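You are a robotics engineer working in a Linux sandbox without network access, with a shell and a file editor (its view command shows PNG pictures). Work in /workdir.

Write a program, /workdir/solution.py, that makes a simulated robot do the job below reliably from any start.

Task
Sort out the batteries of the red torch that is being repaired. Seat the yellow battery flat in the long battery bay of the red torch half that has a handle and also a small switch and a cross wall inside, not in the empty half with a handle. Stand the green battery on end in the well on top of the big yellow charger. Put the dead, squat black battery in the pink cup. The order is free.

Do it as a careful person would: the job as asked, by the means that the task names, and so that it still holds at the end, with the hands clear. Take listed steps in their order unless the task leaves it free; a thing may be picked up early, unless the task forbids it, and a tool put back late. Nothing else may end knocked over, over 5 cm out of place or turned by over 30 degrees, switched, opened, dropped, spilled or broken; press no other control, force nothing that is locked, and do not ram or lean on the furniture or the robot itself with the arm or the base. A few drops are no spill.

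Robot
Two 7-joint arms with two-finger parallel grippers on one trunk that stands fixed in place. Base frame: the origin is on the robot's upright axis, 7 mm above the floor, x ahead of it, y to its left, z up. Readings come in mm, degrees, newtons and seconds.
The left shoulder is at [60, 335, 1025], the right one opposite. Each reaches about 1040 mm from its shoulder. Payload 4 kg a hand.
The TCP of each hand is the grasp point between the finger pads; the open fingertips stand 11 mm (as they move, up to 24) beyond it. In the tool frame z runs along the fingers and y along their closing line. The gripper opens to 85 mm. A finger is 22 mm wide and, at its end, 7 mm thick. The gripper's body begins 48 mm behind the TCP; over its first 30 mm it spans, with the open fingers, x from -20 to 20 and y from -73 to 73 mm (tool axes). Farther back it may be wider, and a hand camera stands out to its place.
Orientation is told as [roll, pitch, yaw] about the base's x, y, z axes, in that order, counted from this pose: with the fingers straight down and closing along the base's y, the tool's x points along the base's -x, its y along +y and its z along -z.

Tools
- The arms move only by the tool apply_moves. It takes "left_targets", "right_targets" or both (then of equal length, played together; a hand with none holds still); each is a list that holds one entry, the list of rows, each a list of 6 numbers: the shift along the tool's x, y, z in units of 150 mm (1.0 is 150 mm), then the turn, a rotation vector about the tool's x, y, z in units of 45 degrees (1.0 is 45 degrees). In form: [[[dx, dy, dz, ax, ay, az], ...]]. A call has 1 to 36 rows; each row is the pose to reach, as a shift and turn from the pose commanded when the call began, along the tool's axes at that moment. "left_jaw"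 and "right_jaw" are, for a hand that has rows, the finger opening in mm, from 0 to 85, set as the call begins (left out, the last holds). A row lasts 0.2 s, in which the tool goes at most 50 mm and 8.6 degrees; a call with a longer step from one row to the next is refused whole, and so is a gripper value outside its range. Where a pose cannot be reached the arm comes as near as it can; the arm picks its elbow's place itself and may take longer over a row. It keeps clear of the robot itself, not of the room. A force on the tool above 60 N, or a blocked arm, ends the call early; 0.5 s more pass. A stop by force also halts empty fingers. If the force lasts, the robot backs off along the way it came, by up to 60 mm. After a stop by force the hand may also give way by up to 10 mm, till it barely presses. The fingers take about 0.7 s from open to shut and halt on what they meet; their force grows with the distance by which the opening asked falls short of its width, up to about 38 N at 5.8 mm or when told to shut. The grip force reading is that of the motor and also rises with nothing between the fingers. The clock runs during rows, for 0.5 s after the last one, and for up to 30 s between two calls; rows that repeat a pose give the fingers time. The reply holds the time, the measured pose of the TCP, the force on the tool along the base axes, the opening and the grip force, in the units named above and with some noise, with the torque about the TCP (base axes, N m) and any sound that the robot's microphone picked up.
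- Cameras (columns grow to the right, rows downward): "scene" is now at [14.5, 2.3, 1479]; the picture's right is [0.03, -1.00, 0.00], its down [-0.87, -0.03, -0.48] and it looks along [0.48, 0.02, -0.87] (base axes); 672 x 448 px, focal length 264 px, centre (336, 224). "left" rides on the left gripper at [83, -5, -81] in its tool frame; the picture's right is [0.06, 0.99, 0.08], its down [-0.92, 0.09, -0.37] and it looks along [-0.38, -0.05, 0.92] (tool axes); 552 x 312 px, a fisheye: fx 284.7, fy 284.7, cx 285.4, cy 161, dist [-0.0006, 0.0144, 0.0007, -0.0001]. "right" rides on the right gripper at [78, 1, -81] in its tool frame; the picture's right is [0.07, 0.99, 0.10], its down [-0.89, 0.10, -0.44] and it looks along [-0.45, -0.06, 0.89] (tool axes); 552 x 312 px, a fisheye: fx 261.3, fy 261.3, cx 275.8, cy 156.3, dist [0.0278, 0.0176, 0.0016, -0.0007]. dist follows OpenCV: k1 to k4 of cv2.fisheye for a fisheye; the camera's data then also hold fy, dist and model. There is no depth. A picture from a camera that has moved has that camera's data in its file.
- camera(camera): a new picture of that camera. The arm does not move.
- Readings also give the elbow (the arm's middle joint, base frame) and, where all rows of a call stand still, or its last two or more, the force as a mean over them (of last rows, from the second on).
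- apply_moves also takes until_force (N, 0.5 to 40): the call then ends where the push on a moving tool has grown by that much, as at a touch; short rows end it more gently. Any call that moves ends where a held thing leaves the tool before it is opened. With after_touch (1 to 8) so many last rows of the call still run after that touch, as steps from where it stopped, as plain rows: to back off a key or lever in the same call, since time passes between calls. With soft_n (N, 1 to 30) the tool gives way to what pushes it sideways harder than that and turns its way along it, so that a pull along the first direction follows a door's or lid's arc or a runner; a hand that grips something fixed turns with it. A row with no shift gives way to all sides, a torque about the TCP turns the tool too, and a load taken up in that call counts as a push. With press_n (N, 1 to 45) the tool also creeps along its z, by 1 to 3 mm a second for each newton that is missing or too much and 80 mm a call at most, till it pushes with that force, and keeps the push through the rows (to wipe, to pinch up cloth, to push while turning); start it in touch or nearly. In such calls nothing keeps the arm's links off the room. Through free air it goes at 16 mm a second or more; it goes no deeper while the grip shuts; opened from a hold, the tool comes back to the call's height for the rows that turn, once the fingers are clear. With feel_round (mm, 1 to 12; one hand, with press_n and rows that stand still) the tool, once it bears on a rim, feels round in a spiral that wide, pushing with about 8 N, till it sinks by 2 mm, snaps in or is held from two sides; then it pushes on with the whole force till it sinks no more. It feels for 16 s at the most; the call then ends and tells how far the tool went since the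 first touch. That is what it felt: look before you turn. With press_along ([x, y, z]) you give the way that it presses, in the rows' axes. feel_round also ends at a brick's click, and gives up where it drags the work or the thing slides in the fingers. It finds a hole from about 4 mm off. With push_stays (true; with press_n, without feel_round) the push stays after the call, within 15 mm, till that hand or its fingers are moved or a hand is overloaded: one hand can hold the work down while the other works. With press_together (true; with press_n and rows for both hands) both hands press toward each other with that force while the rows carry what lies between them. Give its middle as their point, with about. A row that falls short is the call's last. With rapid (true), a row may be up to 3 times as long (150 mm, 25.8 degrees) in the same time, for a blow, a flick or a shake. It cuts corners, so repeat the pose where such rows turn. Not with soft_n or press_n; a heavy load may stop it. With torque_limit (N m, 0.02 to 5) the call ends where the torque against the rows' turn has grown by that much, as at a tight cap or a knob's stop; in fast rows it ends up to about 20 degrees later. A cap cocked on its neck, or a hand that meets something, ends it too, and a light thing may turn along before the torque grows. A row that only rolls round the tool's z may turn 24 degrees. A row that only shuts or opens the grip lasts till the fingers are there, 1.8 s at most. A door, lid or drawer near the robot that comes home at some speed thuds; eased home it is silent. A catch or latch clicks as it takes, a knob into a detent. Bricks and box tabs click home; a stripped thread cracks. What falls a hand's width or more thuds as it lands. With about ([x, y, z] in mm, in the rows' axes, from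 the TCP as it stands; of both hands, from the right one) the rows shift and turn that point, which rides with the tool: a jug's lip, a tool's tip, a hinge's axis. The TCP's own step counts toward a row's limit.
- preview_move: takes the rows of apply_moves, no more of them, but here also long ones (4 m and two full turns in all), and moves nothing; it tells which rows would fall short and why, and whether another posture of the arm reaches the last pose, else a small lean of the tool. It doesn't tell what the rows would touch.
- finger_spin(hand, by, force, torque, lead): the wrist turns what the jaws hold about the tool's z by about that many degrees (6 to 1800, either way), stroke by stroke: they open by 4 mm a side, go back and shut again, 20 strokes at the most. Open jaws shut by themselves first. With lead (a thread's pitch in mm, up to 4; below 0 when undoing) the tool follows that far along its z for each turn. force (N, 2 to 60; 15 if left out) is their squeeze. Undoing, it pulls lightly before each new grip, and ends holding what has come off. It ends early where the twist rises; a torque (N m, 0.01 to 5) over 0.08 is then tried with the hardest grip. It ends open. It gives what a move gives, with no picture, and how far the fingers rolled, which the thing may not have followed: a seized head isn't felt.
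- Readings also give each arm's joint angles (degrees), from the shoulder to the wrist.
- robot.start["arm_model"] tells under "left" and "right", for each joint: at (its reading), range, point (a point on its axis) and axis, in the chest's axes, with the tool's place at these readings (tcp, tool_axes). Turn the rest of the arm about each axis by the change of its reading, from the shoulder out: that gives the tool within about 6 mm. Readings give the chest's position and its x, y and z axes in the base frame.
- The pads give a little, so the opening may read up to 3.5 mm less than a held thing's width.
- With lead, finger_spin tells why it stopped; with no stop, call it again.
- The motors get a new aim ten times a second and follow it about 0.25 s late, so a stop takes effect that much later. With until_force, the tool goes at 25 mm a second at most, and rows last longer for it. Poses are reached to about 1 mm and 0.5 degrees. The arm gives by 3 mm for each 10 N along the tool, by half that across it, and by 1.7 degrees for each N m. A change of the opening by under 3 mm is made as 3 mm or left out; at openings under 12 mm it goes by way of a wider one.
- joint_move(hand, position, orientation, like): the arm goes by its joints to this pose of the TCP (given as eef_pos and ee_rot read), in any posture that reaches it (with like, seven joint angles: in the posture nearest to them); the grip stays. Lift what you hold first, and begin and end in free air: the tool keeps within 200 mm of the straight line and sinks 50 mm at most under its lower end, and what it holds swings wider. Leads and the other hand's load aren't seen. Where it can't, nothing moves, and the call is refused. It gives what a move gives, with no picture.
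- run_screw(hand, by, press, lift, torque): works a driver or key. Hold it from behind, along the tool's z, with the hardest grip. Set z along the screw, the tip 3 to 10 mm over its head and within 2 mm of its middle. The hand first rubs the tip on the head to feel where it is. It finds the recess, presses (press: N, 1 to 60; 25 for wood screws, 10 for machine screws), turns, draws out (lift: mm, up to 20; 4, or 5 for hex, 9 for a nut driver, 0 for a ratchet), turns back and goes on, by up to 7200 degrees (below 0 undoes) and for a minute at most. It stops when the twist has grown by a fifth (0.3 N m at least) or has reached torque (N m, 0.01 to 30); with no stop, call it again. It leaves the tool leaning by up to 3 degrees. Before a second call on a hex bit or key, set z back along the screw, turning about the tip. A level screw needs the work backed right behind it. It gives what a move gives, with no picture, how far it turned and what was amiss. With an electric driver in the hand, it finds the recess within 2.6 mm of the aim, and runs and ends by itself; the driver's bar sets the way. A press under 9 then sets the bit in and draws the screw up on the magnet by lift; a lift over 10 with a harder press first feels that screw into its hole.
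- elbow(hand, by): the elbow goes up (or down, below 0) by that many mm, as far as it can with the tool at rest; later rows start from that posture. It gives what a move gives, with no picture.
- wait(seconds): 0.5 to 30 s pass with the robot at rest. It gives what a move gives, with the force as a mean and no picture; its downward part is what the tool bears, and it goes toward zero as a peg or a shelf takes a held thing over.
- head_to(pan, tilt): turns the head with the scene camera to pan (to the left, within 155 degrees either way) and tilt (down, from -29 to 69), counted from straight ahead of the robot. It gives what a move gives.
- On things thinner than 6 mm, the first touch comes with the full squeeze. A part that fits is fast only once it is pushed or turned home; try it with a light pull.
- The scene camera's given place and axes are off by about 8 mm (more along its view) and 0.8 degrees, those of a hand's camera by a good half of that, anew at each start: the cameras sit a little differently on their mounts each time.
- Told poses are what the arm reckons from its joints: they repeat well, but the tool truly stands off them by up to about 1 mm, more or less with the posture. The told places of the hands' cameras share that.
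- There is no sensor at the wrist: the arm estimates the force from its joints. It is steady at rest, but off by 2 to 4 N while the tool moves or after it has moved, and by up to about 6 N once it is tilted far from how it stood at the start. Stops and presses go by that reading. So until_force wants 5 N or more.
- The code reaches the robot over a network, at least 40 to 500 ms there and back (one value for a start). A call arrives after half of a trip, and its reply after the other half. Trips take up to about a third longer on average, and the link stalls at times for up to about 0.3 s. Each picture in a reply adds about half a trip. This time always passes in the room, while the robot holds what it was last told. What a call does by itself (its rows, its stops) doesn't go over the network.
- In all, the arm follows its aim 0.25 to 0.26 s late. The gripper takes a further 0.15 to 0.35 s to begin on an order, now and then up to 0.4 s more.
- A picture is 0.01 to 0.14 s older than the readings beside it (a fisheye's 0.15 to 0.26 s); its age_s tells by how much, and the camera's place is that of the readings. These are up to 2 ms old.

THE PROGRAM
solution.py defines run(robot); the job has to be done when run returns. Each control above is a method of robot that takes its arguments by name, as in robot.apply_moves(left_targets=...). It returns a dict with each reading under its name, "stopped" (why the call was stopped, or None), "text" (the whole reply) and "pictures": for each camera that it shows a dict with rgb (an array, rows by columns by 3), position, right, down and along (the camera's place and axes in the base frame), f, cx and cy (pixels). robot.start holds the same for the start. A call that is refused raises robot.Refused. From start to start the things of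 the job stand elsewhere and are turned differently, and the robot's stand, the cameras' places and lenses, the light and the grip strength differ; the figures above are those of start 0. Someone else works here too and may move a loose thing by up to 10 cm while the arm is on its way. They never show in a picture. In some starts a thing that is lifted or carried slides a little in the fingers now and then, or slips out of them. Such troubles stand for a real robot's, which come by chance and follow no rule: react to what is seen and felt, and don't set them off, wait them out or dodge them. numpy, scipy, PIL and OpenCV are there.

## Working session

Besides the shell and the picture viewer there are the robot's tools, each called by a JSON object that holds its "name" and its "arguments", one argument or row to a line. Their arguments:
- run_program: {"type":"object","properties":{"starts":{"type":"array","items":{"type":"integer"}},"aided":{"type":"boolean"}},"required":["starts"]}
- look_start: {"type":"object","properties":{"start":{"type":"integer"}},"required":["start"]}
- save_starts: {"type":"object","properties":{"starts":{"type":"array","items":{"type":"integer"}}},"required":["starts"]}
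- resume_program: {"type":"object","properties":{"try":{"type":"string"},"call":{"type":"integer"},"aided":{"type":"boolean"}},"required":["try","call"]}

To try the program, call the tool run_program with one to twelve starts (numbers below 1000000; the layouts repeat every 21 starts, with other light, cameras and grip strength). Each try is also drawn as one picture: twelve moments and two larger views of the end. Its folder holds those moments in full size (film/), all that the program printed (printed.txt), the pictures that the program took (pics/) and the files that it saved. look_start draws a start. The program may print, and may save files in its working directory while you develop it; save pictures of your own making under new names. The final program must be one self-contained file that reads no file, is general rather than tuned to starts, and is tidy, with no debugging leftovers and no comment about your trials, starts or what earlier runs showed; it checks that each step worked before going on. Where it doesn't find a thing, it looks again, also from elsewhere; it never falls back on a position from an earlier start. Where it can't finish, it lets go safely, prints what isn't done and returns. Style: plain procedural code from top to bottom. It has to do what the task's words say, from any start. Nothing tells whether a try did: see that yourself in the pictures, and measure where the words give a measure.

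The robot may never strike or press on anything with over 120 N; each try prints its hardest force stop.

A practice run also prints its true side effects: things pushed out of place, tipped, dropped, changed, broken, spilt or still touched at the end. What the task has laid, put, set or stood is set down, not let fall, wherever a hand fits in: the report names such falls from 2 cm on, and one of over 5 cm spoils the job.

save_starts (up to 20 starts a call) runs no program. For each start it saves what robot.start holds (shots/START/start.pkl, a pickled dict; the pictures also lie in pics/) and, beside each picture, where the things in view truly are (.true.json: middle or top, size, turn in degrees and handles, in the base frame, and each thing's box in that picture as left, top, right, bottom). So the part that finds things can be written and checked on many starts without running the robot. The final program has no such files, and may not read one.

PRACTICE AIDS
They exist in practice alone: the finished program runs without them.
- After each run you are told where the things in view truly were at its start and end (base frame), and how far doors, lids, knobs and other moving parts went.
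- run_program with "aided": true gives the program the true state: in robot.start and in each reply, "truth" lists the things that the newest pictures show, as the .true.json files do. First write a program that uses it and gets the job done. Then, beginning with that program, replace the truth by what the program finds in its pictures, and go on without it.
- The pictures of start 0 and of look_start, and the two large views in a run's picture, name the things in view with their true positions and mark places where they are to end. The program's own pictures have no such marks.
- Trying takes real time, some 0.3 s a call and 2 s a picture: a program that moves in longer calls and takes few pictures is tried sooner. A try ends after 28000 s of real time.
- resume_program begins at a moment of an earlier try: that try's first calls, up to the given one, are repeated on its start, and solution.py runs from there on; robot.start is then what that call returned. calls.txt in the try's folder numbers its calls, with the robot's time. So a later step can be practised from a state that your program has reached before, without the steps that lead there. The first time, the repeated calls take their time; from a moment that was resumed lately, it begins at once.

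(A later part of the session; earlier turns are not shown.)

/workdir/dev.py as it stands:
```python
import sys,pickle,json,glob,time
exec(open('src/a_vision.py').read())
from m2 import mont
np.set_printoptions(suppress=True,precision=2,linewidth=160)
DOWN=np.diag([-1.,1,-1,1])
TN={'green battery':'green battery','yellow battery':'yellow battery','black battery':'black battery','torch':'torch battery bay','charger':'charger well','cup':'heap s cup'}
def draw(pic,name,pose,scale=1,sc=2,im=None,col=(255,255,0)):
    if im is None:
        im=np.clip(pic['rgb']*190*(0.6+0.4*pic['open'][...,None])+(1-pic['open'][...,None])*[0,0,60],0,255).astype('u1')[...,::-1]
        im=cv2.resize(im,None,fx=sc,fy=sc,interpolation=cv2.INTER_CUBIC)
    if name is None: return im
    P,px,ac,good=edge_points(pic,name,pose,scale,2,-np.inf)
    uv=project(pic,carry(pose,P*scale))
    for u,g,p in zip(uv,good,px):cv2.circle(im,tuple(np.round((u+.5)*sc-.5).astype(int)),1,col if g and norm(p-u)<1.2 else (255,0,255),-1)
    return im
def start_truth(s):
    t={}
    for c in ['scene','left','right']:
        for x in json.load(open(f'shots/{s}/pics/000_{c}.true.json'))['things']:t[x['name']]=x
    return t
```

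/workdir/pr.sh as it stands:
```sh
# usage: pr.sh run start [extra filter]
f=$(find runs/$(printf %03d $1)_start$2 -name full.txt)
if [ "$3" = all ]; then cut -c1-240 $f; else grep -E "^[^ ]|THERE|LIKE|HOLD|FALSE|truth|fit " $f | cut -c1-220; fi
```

View /workdir/v/b.png

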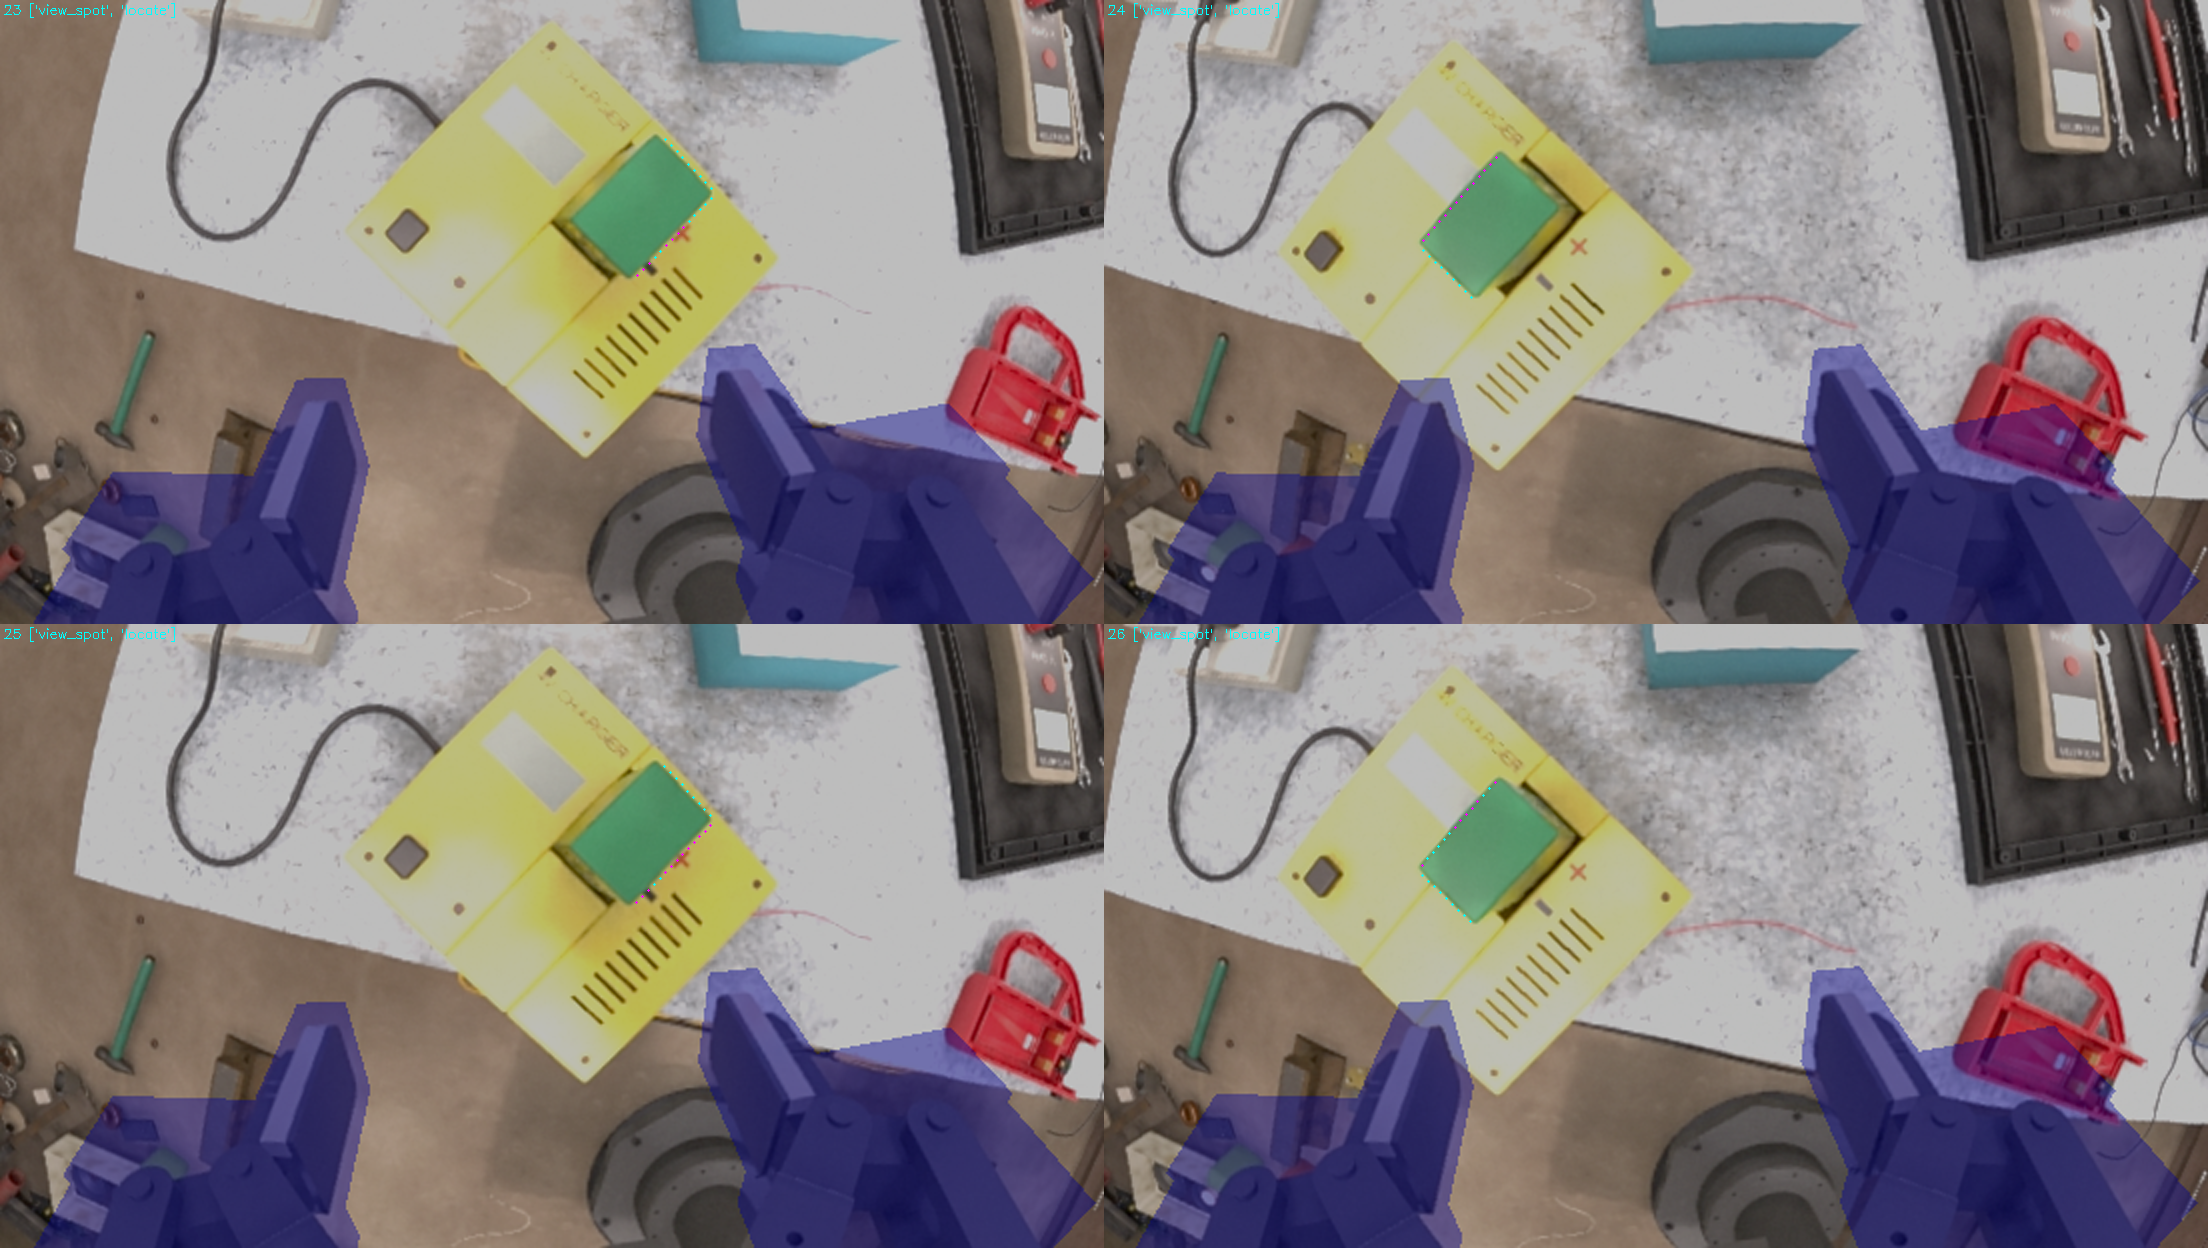

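View /workdir/v/a.png

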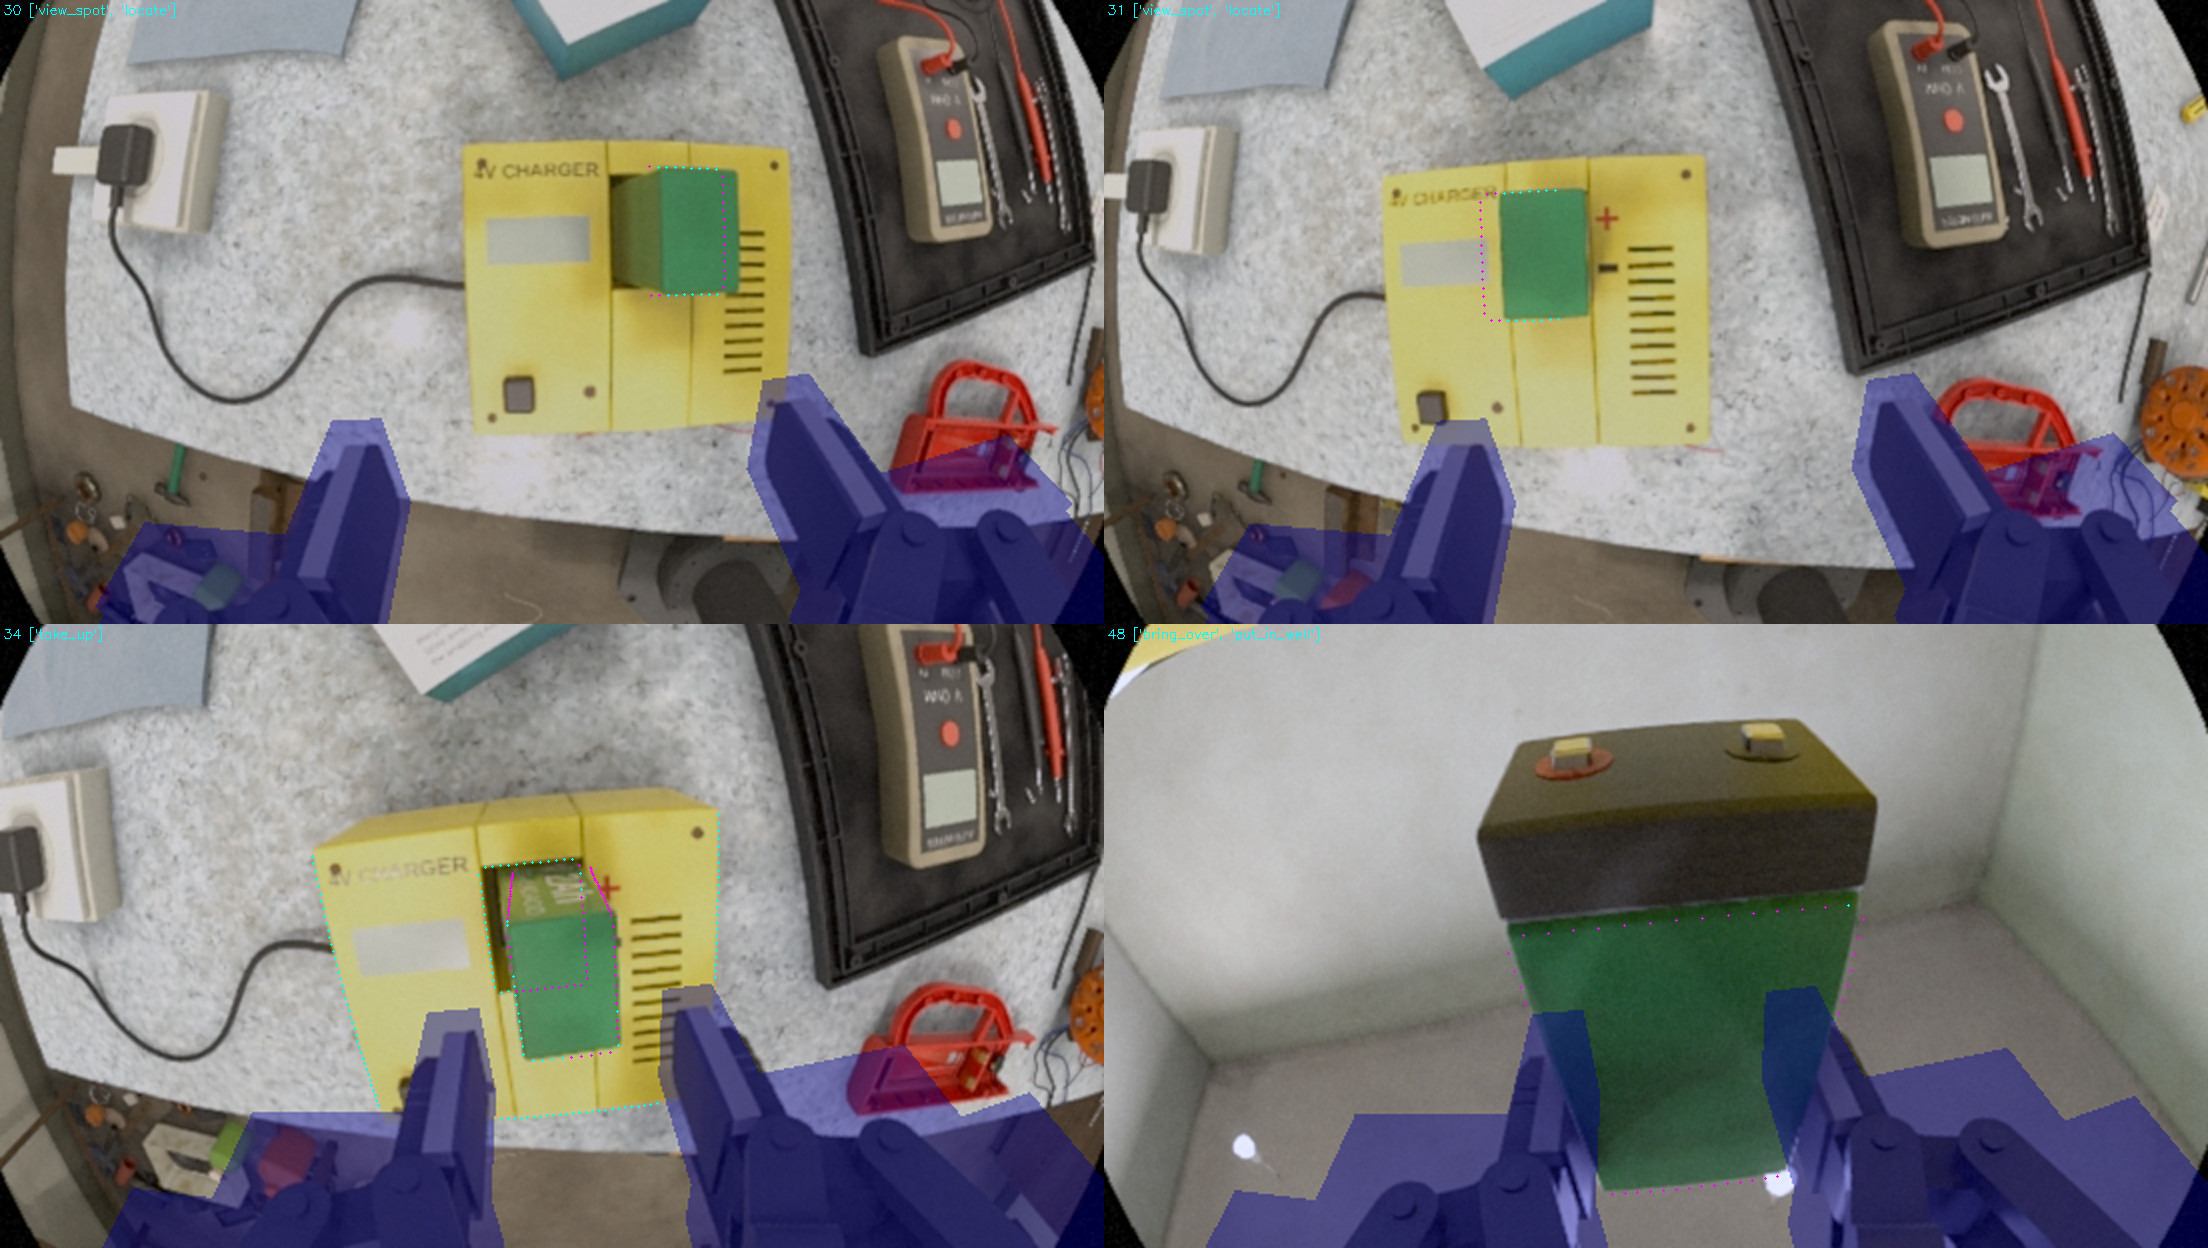

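```bash
cd /workdir && bash pr.sh 14 9 all | grep -E "mv c(19[0-9]|20[0-9]|22[0-9]|23[0-4]) " | cut -c1-200; bash pr.sh 14 10 all | grep -E "mv c(21[0-9]|22[0-9]|25[0-9]|26[0-4]) " | cut -c1-200;  python3 lg.py 14:10 2 45 46 51 52
```

```text
  mv c193 t351.3 cross<travel l [627.2 629.1 915.8] e[ 0.3  0.  -0.2] 0.3 j[-34  60   0  33 -11  94 121] F[0.6, 0.6, 0.7] w85.1   
  mv c194 t353.4 set_jaw<travel l [627.3 629.1 915.7] e[ 0.2  0.  -0.1] 0.2 j[-34  60   0  33 -11  94 121] F[0.6, 0.6, 0.8] w58.3   
  mv c197 t359.4 lower<take_up l [626.8 628.8 864.2] e[-0.3 -0.1  0.2] 0.4 j[-34  62  -1  38 -11  87 123] F[1.2, 0.8, 1.0] w58.3   
  mv c198 t361.6 set_jaw<take_up l [626.7 628.8 864.3] e[-0.5  0.1  0. ] 0.1 j[-34  61  -1  39 -11  87 123] F[1.4, 0.6, 0.9] w44.1   
  mv c199 t362.9 go<cross l [626.5 628.8 894.3] e[ 0.3  0.4 -0.4] 0.1 j[-34  60  -1  35 -11  91 122] F[0.0, 0.5, -3.3] w44.1   
  mv c200 t364.8 cross<travel l [607.9 621.7 906. ] e[0.5 0.  0. ] 0.1 j[-28  69   3  15  -5 111 118] F[0.6, 1.0, -2.2] w44.1   
  mv c201 t366.2 cross<travel l [589.4 607.9 853.4] e[ 4.   1.6 16.6] 1.7 j[-22  74   8  13   1 115 115] F[2.6, 4.2, 21.8] w44.1 FALSE  
  mv c202 t367.6 cross<travel l [587.7 615.6 854.6] e[ 7.3 -7.8 16.2] 2.5 j[-17  76   8  10  13 116 115] F[4.0, -8.7, 21.3] w44.1 FALSE  
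  mv c203 t369.0 cross<travel l [608.2 591.  876. ] e[ 0.7 -0.1  3. ] 0.5 j[-10  76  13  14  18 113 104] F[-2.8, 1.7, 6.0] w44.1   
  mv c204 t370.3 cross<travel l [624.2 588.5 921.4] e[ 0.2 -0.3  0.2] 0.3 j[ -5  76  13  13  30 114 102] F[0.0, 1.1, -3.1] w44.1   
  mv c205 t371.8 cross<travel l [631.9 556.8 952.7] e[-0.2  0.1  0.2] 0.2 j[  2  72  18  22  35 111  89] F[-1.1, 2.0, -3.1] w44.1   
  mv c206 t374.0 cross<travel l [655.6 522.5 945.2] e[-0.   0.3 -0.3] 0.3 j[15 71 21 46 48 95 62] F[-1.9, 0.6, -2.3] w44.1   
  mv c207 t375.1 go<cross l [655.6 522.5 940.2] e[ 0.2 -0.3 -0.4] 0.2 j[15 71 21 46 48 95 62] F[-2.1, 0.8, -1.6] w44.1   
  mv c227 t408.8 cross<travel l [ 651.2  462.6 1013.8] e[ 0.1 -0.1  0.1] 0.2 j[ 12  57  18  38  28 100  29] F[-0.9, 2.4, -2.2] w44.1   
  mv c229 t412.6 go<swing l [656.1 524.9 988.2] e[ 0.2 -0.  -0.4] 0.3 j[ 18  83  33  43  59 102  63] F[-1.9, 1.1, -3.9] w44.1   
  mv c229 t412.6 cross<travel l [656.1 524.9 988.2] e[ 0.2 -0.  -0.4] 0.3 j[ 18  83  33  43  59 102  63] F[-1.9, 1.1, -3.9] w44.1   
  mv c230 t414.1 go<cross l [656.1 524.9 933.5] e[-0.1  0.1  0.1] 0.3 j[ 17  89  32  38  58 104  61] F[-1.0, 0.7, -1.6] w44.1   
  mv c233 t417.1 go<bring_over l [656.5 523.6 935.6] e[ 0.1  0.3 -0.3] 0.2 j[ 17  84  30  40  55 101  61] F[-0.9, 2.4, -1.7] w44.1   
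  mv c234 t423.1 lower<put_in_well l [656.5 523.6 864.6] e[0.5 0.3 2.5] 0.9 j[ 16  92  29  33  53 103  59] F[-1.8, 3.1, 1.1] w44.1 FALSE stopped in row 24 (left hand): TOUCH 
  mv c210 t404.8 lower<take_up r [ 522.9 -203.6  816. ] e[ 0.2  0.5 -0.5] 0.3 j[ 15  38   0  97   0  43 -15] F[-0.5, -0.2, -1.3] w47.9   
  mv c211 t407.0 set_jaw<take_up r [ 523.  -203.4  815.8] e[ 0.  -0.4  0.3] 0.3 j[ 14  38   0  97   0  43 -14] F[-0.6, 0.6, 0.2] w34.0   
  mv c212 t409.1 go<cross r [ 523.  -203.6  925.3] e[ 0.2 -0.1  0.4] 0.2 j[ 14  29   0  90   0  60 -14] F[1.6, -0.5, -2.5] w34.0   
  mv c213 t411.3 cross<travel r [ 564.3 -432.9  925.2] e[-0.2 -0.6 -0.7] 0.4 j[-10  33   1  83   0  63  13] F[-0.3, 2.4, -4.4] w34.0   
  mv c216 t413.9 go<bring_over r [ 563.3 -433.1  926.2] e[-0.1  0.2  0.8] 0.4 j[-11  33   1  83  -1  62  13] F[1.7, 0.5, -4.0] w34.0   
  mv c217 t420.5 lower<put_in_cup r [ 563.3 -433.1  837.3] e[ 0.   0.1 -0.6] 0.3 j[-11  39   0  90   0  49  12] F[0.0, -0.2, -0.5] w34.0   
  mv c218 t422.5 set_jaw<let_go r [ 563.3 -433.   837.1] e[ 0.   0.  -0.3] 0.2 j[-11  39   0  90   0  49  12] F[-0.7, -0.2, 0.4] w37.3   
  mv c219 t423.7 go<put_in_cup r [ 563.3 -433.   842. ] e[ 0.1 -0.1  0. ] 0.1 j[-11  39   0  89   0  50  12] F[-0.4, 0.1, -1.0] w37.3   
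  mv c220 t425.7 set_jaw<put_in_cup r [ 563.3 -433.1  842. ] e[ 0.1 -0.   0. ] 0.1 j[-11  39   0  89   0  50  12] F[-0.4, 0.1, -1.1] w20.5   
  mv c221 t428.1 go<put_in_cup r [ 563.4 -433.1  892. ] e[-0.4  0.3  0.1] 0.0 j[-11  35   0  86   0  57  12] F[1.9, 0.8, -3.2] w20.5   
  mv c257 t483.9 cross<travel r [ 556.2 -434.   904.1] e[-0.3  0.5 -0.5] 0.3 j[-12  34  -1  86   1  59  14] F[-0.6, -1.9, -1.3] w84.8   
  mv c258 t485.3 go<cross r [ 556.2 -434.   852.2] e[ 0.8 -0.2  5.3] 0.4 j[-12  37  -1  89   1  52  14] F[-3.5, 0.7, 8.7] w85.5   
  mv c259 t487.5 set_jaw<travel r [ 556.8 -434.2  856.4] e[ 0.7  1.  -0.7] 0.4 j[-13  37  -1  89   0  52  14] F[0.3, -0.2, 2.6] w50.5 FALSE stopped in row 1 (right hand): the held thing left the tool 
```

View /workdir/v/a.png

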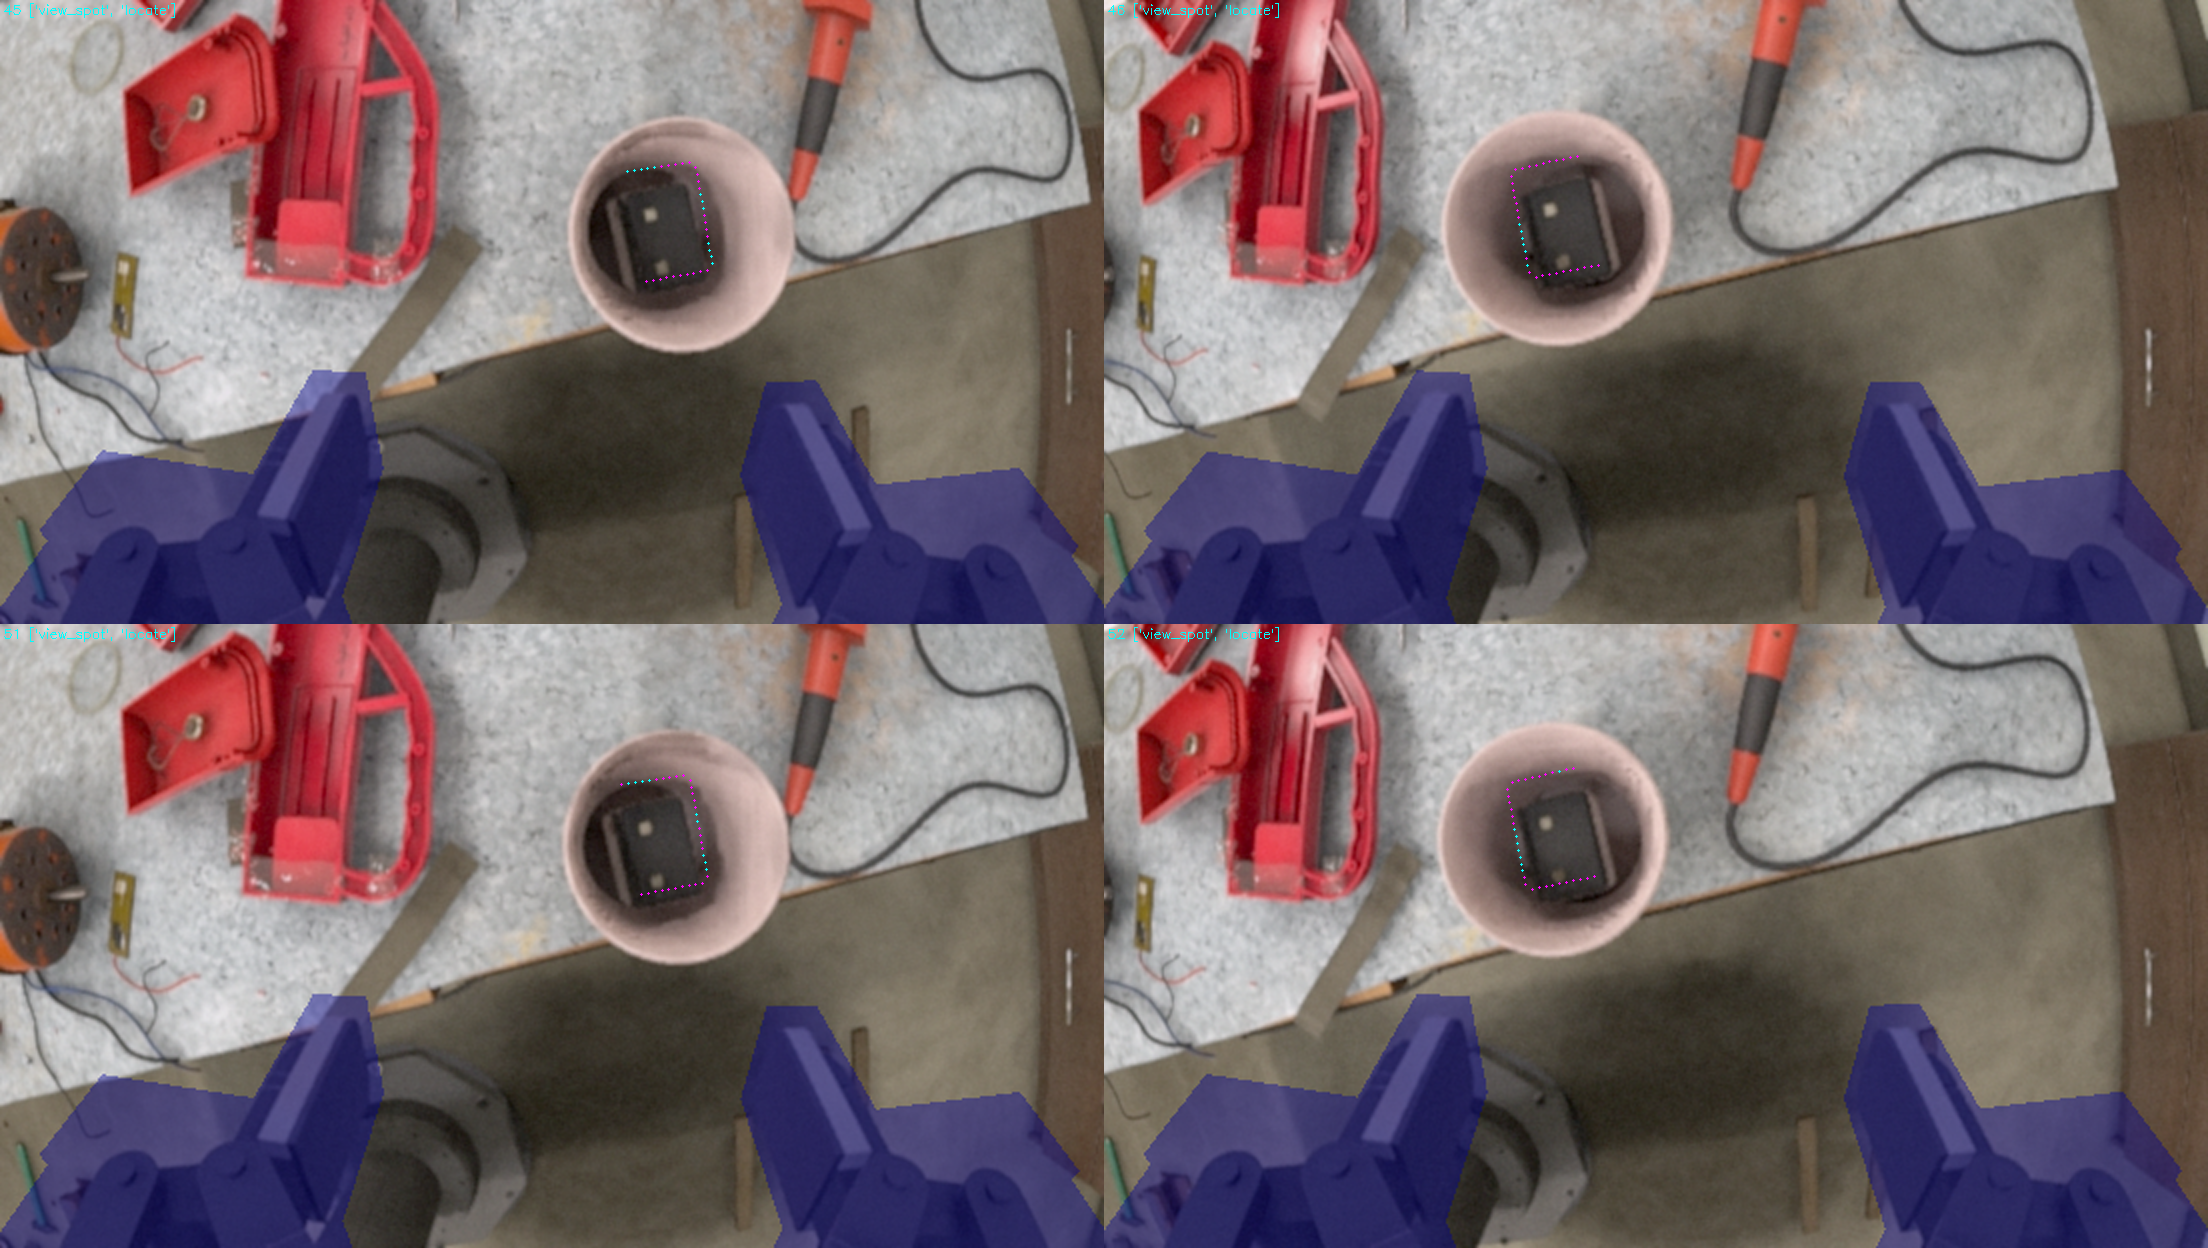

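```bash
cd /workdir && grep -h "INPLACE black" runs/01[34]*/*/full.txt runs/01[34]*/full.txt 2>/dev/null| sort | uniq | awk '{print $4,$5,$6,$7}' | tr '\n' ';'; echo; bash pr.sh 14 6 | grep -B2 -A6 slipped | cut -c1-200; echo; bash pr.sh 14 7 | sed -n '/p92/,$p' | cut -c1-200 | head -30; for s in 1 4 5 6 8; do echo == $s; bash pr.sh 14 $s | grep -E "FALSE|LIKE|False [0-9]|REFUSED" | cut -c1-200; done; python3 lg.py 14:7 2 88 89 90 91
```

```text
False (0, 1, 0.44);False (0, 1, 0.443);False (0, 1, 0.447);False (0, 1, 0.454);False (0, 1, 0.463);False (0, 1, 0.464);False (0, 1, 0.465);False (0, 1, 0.466);False (0, 1, 0.467);False (0, 1, 0.469);False (0, 1, 0.47);False (0, 1, 0.471);False (0, 1, 0.478);False (0, 1, 0.479);False (0, 1, 0.49);False (0, 1, 0.491);False (0, 1, 0.506);False (0, 1, 0.51);False (0, 1, 0.524);False (0, 1, 0.528);False (0, 1, 0.53);False (0, 1, 0.533);False (0, 1, 0.534);False (0, 1, 0.537);False (0, 1, 0.543);False (0, 1, 0.544);False (0, 1, 0.554);False (0, 1, 0.592);False (0.935, 0.66, 0.234);True (0.932, 0.449, 0.192);True (0.934, 0.581, 0.228);True (0.937, 0.585, 0.22);True (0.94, 0.436, 0.188);True (0.94, 0.478, 0.209);True (0.942, 0.446, 0.206);True (0.948, 0.503, 0.205);True (0.951, 0.522, 0.201);True (0.952, 0.488, 0.203);True (0.953, 0.536, 0.213);True (0.958, 0.499, 0.191);True (0.958, 0.531, 0.197);True (0.958, 0.573, 0.216);True (0.97, 0.359, 0.194);True (0.972, 0.331, 0.176);True (0.976, 0.306, 0.191);True (0.976, 0.31, 0.178);True (0.976, 0.321, 0.187);True (0.976, 0.344, 0.196);
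   THERE yellow battery p33 True 80/80 80/80 80/80 80/80 24/80 d[1.6 2.6 0.4] r-0.1 <[ 630.3 -245.   771.5] yaw-14.6 upz+ lean0.0>
  mv c147 t277.6 go<cross l [ 619.8 -241.7  932.4] e[  0.4  -0.2 -38. ] 0.4 j[ 52  60   0  42  21  54 -47] F[-0.4, 1.6, 1.5] w0.0 FALSE stopped in row 5 (left hand): the held thing left the tool 
The yellow battery slipped out of the fingers.
SEE torch [34, 35] [621.8 118.2 756.2] (0.875, <[621.8 118.2 756.2] yaw-92.4 upz+ lean0.0>, 1.01)
INPLACE yellow battery False 
SEE yellow battery [36, 37] [ 630.9 -244.8  868.2] (0.968, <[ 627.3 -251.5  771.2] yaw-12.6 upz+ lean0.0>, 1)
PLAN {cost:6.25, hand:left, grip:<[-11.1   0.   26.2] yaw0.0 upz- lean30.0>, width:44, goal:<[ 0.  0. 20.] yaw0.0 upz+ lean0.0>, name:yellow battery, target:torch, height:135}
     truth 38 yellow  [ 627 -249  771] -13 0; torch b [621 117 761] -93 
   THERE yellow battery p38 True 80/80 80/80 80/80 80/80 24/80 d[1.4 2.7 0.5] r-0.3 <[ 628.7 -248.8  771.7] yaw-12.9 upz+ lean0.0>
--
   THERE black battery p46 True 56/80 54/80 58/80 57/80 58/80 d[-1.1  0.8  0. ] r-0.2 <[ 567.9 -302.5  773.2] yaw-13.6 upz+ lean0.0>
  mv c226 t422.8 go<cross r [ 575.8 -304.4  837.3] e[0.3 0.1 0.4] 0.1 j[  0  58   0  56  -5  90 -12] F[0.3, -0.8, 0.6] w36.3 FALSE stopped in row 4 (right hand): the held thing left the tool 
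The black battery slipped out of the fingers.
SEE cup [47, 48] [ 591.3 -528.6  756.2] (0.846, <[ 592.2 -528.4  756.2] yaw-1.0 upz+ lean0.0>, 1)
INPLACE black battery False (0, 1, 0.443)
SEE black battery [49, 50] [ 567.9 -302.4  823.6] (0.871, <[ 561.4 -303.   773.2] yaw-5.5 upz+ lean0.0>, 0.997)
PLAN None
PLAN {cost:5.53, hand:right, grip:<[ 9.   0.  13.7] yaw0.0 upz- lean30.0>, width:47, goal:<[ 591.4 -243.   779.2] yaw120.0 upx+ lean0.0>, name:black battery, target:None, height:50}
     truth 51 black b [ 562 -301  774] -96 1; heap s  [ 592 -527  760] -107 

   HOLD black battery p92 None 23/39 24/44 11/19 21/39 0/24 9/14 8/13 d[-0.1  0.2 -0.3] r[-0. -0.  0.] <[ 596.9 -292.7  798.6] yaw-10.5 upz+ lean0.2>
  mv c373 t621.3 lower<put_on_bench r [ 603.6 -293.2  783. ] e[ 0.1 -0.2  4.8] 0.4 j[  1  65   0  48  -4  89 -10] F[1.1, 0.4, 0.1] w46.9 FALSE stopped in row 10 (right hand): TOUCH 
SEE cup [93, 94] [ 658.1 -488.4  756.9] (0.969, <[ 658.3 -488.5  756.9] yaw-0.9 upz+ lean0.0>, 0.994)
INPLACE black battery False (0, 1, 0.524)
SEE black battery [95, 96] [ 596.9 -292.8  775.2] (0.879, <[ 595.7 -292.2  773.9] yaw-9.9 upz+ lean0.0>, 0.994)
PLAN None
PLAN {cost:6.07, hand:right, grip:<[ 8.2  0.  14.1] yaw0.0 upz- lean25.0>, width:47, goal:<[ 605.7 -262.2  779.9] yaw90.0 upx+ lean0.0>, name:black battery, target:None, height:50}
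     truth 97 black b [ 597 -292  774] -100 0; heap s  [ 658 -488  761] -85 
   THERE black battery p97 True 54/80 54/80 53/80 53/80 53/80 d[-0.9  0.1 -0.6] r-0.1 <[ 594.8 -292.2  773.3] yaw-10.1 upz+ lean0.0>
     truth 98 black b [ 605 -262  806] -180 90; heap s  [ 658 -488  761] -85 
   HOLD black battery p98 None 36/40 25/40 21/21 25/41 19/30 0/15 11/13 d[ 0.6  0.3 -1.1] r[ 0.  -0.9 -0. ] <[ 605.  -262.   806.1] yaw90.3 upx+ lean0.8>
  mv c406 t681.5 lower<put_on_bench r [ 606.  -248.8  783.9] e[ 0.3  0.  21.9] 0.5 j[  35   75    3   52   47   96 -137] F[0.8, -2.0, -3.0] w46.9 FALSE stopped in row 4 (right hand): TOUCH 
     truth 99 black b [ 596 -291  798] -100 1; heap s  [ 658 -488  761] -85 
   HOLD black battery p99 None 21/39 23/43 13/21 21/39 0/26 11/14 0/13 d[0.1 0.1 0. ] r[-0.  -0.5  0. ] <[ 595.1 -291.9  798.2] yaw-10.3 upz+ lean0.4>
  mv c417 t700.7 lower<put_on_bench r [ 601.6 -292.9  783.8] e[-0.2  0.   4.3] 0.2 j[  1  64   0  50  -4  88 -10] F[1.6, 0.4, 0.5] w46.9 FALSE stopped in row 10 (right hand): TOUCH 
SEE cup [100, 101] [ 658.3 -488.5  756.9] (0.968, <[ 658.1 -488.5  756.9] yaw-1.4 upz+ lean0.0>, 0.994)
INPLACE black battery False (0, 1, 0.528)
SEE black battery [102, 103] [ 594.7 -292.1  774.6] (0.761, <[ 594.2 -290.7  773.9] yaw-9.9 upz+ lean0.0>, 0.997)
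PLAN None
PLAN {cost:6.08, hand:right, grip:<[ 8.2  0.  14.1] yaw0.0 upz- lean25.0>, width:47, goal:<[ 604.2 -260.7  779.9] yaw90.0 upx+ lean0.0>, name:black battery, target:None, height:50}
     truth 104 black b [ 595 -291  774] -100 0; heap s  [ 658 -488  761] -85 
   THERE black battery p104 True 57/80 54/80 56/80 56/80 58/80 d[-1.2 -0.6 -0.6] r-0.4 <[ 593.1 -291.3  773.3] yaw-10.2 upz+ lean0.0>
     truth 105 black b [ 604 -260  808] 180 90; heap s  [ 658 -488  761] -85 
   HOLD black battery p105 None 36/39 26/39 21/21 25/42 9/24 0/15 10/13 d[ 1.3  0.3 -0.9] r[ 0.  -1.  -0.1] <[ 604.2 -260.1  807.3] yaw89.9 upx+ lean1.0>
  mv c449 t760.8 lower<put_on_bench r [ 604.6 -246.8  783.3] e[-0.9  0.6 17.7] 0.7 j[  35   76    3   52   46   96 -138] F[-1.3, -0.1, -0.5] w46.9 FALSE stopped in row 6 (right hand): TOUCH 
     truth 106 black b [ 594 -291  798] -100 1; heap s  [ 658 -488  761] -85 
   HOLD black battery p106 None 35/40 34/45 17/21 19/42 10/25 8/14 10/13 d[ 0.  -0.1  0. ] r[ 0.  -0.6 -0. ] <[ 593.2 -291.2  798. ] yaw-9.9 upz+ lean0.8>
  mv c460 t780.1 lower<put_on_bench r [ 599.2 -292.2  784.3] e[-0.3 -0.2  4.1] 0.1 j[  1  63   0  52  -4  87 -10] F[0.6, 0.1, 1.0] w46.9 FALSE stopped in row 10 (right hand): TOUCH 
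SEE cup [107, 108] [ 658.1 -488.5  756.9] (0.964, <[ 658.3 -488.4  756.9] yaw-1.5 upz+ lean0.0>, 0.995)
INPLACE black battery False (0, 1, 0.53)
== 1
  mv c195 t411.2 lower<put_on_bench r [ 569.7 -132.   793.1] e[ 0.1 -0.1  4.1] 0.3 j[  52   68    3   75   57   79 -144] F[1.8, -2.1, 0.1] w46.7 FALSE stopped in row 10 (right hand): TOUCH 
== 4
  mv c189 t387.2 lower<put_on_bench r [ 598.9 -123.6  789.3] e[0.6 0.  4.9] 0.2 j[  49   70    3   68   57   80 -140] F[1.3, 1.5, 0.6] w46.8 FALSE stopped in row 10 (right hand): TOUCH 
== 5
  mv c190 t404.1 lower<put_on_bench r [ 586.8 -129.   785.1] e[-0.3  0.4 13.3] 0.3 j[  50   69    3   72   58   80 -142] F[-0.5, -1.0, -1.8] w46.9 FALSE stopped in row 7 (right hand): TOUCH 
== 6
  mv c114 t218.2 go<cross l [635.  580.8 835.9] e[ 1.  -0.   9.7] 0.5 j[-39  42 -25  99  62  19 -56] F[-3.6, 0.1, 15.8] w85.5 FALSE  
  mv c115 t219.7 go<cross l [636.  580.8 906.3] e[-0.6  0.2 -9.8] 0.5 j[-45  39 -35  95  55  28 -47] F[-0.1, 1.2, 3.2] w85.2 FALSE  
  mv c147 t277.6 go<cross l [ 619.8 -241.7  932.4] e[  0.4  -0.2 -38. ] 0.4 j[ 52  60   0  42  21  54 -47] F[-0.4, 1.6, 1.5] w0.0 FALSE stopped in row 5 (left hand): the held thing left the tool 
  mv c226 t422.8 go<cross r [ 575.8 -304.4  837.3] e[0.3 0.1 0.4] 0.1 j[  0  58   0  56  -5  90 -12] F[0.3, -0.8, 0.6] w36.3 FALSE stopped in row 4 (right hand): the held thing left the tool 
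  mv c257 t479.4 lower<put_on_bench r [ 583.9 -229.7  787.2] e[0.5 0.4 4.3] 0.3 j[  53   63   22   91   50   54 -141] F[2.0, 1.1, 1.5] w47.1 FALSE stopped in row 10 (right hand): TOUCH 
== 8
  mv c196 t445.3 lower<put_on_bench r [ 558.3 -244.6  789.4] e[ 0.3  0.4 26.8] 0.1 j[  36   66    3   67   42   89 -142] F[-1.8, -0.3, -2.3] w48.0 FALSE stopped in row 3 (right hand): TOUCH 
  mv c206 t467.1 lower<put_on_bench r [ 546.7 -316.2  782.3] e[ 0.3  0.  14.5] 0.2 j[-2 51  0 77 -8 67 -8] F[-1.6, 0.8, 1.0] w48.0 FALSE stopped in row 7 (right hand): TOUCH 
  mv c240 t547.1 lower<put_on_bench r [ 547.6 -267.   792.1] e[-0.4  0.2  5.2] 0.3 j[-23  52   0 116 -88  54 -13] F[-2.0, 0.0, 3.2] w47.2 FALSE stopped in row 10 (right hand): TOUCH 
```

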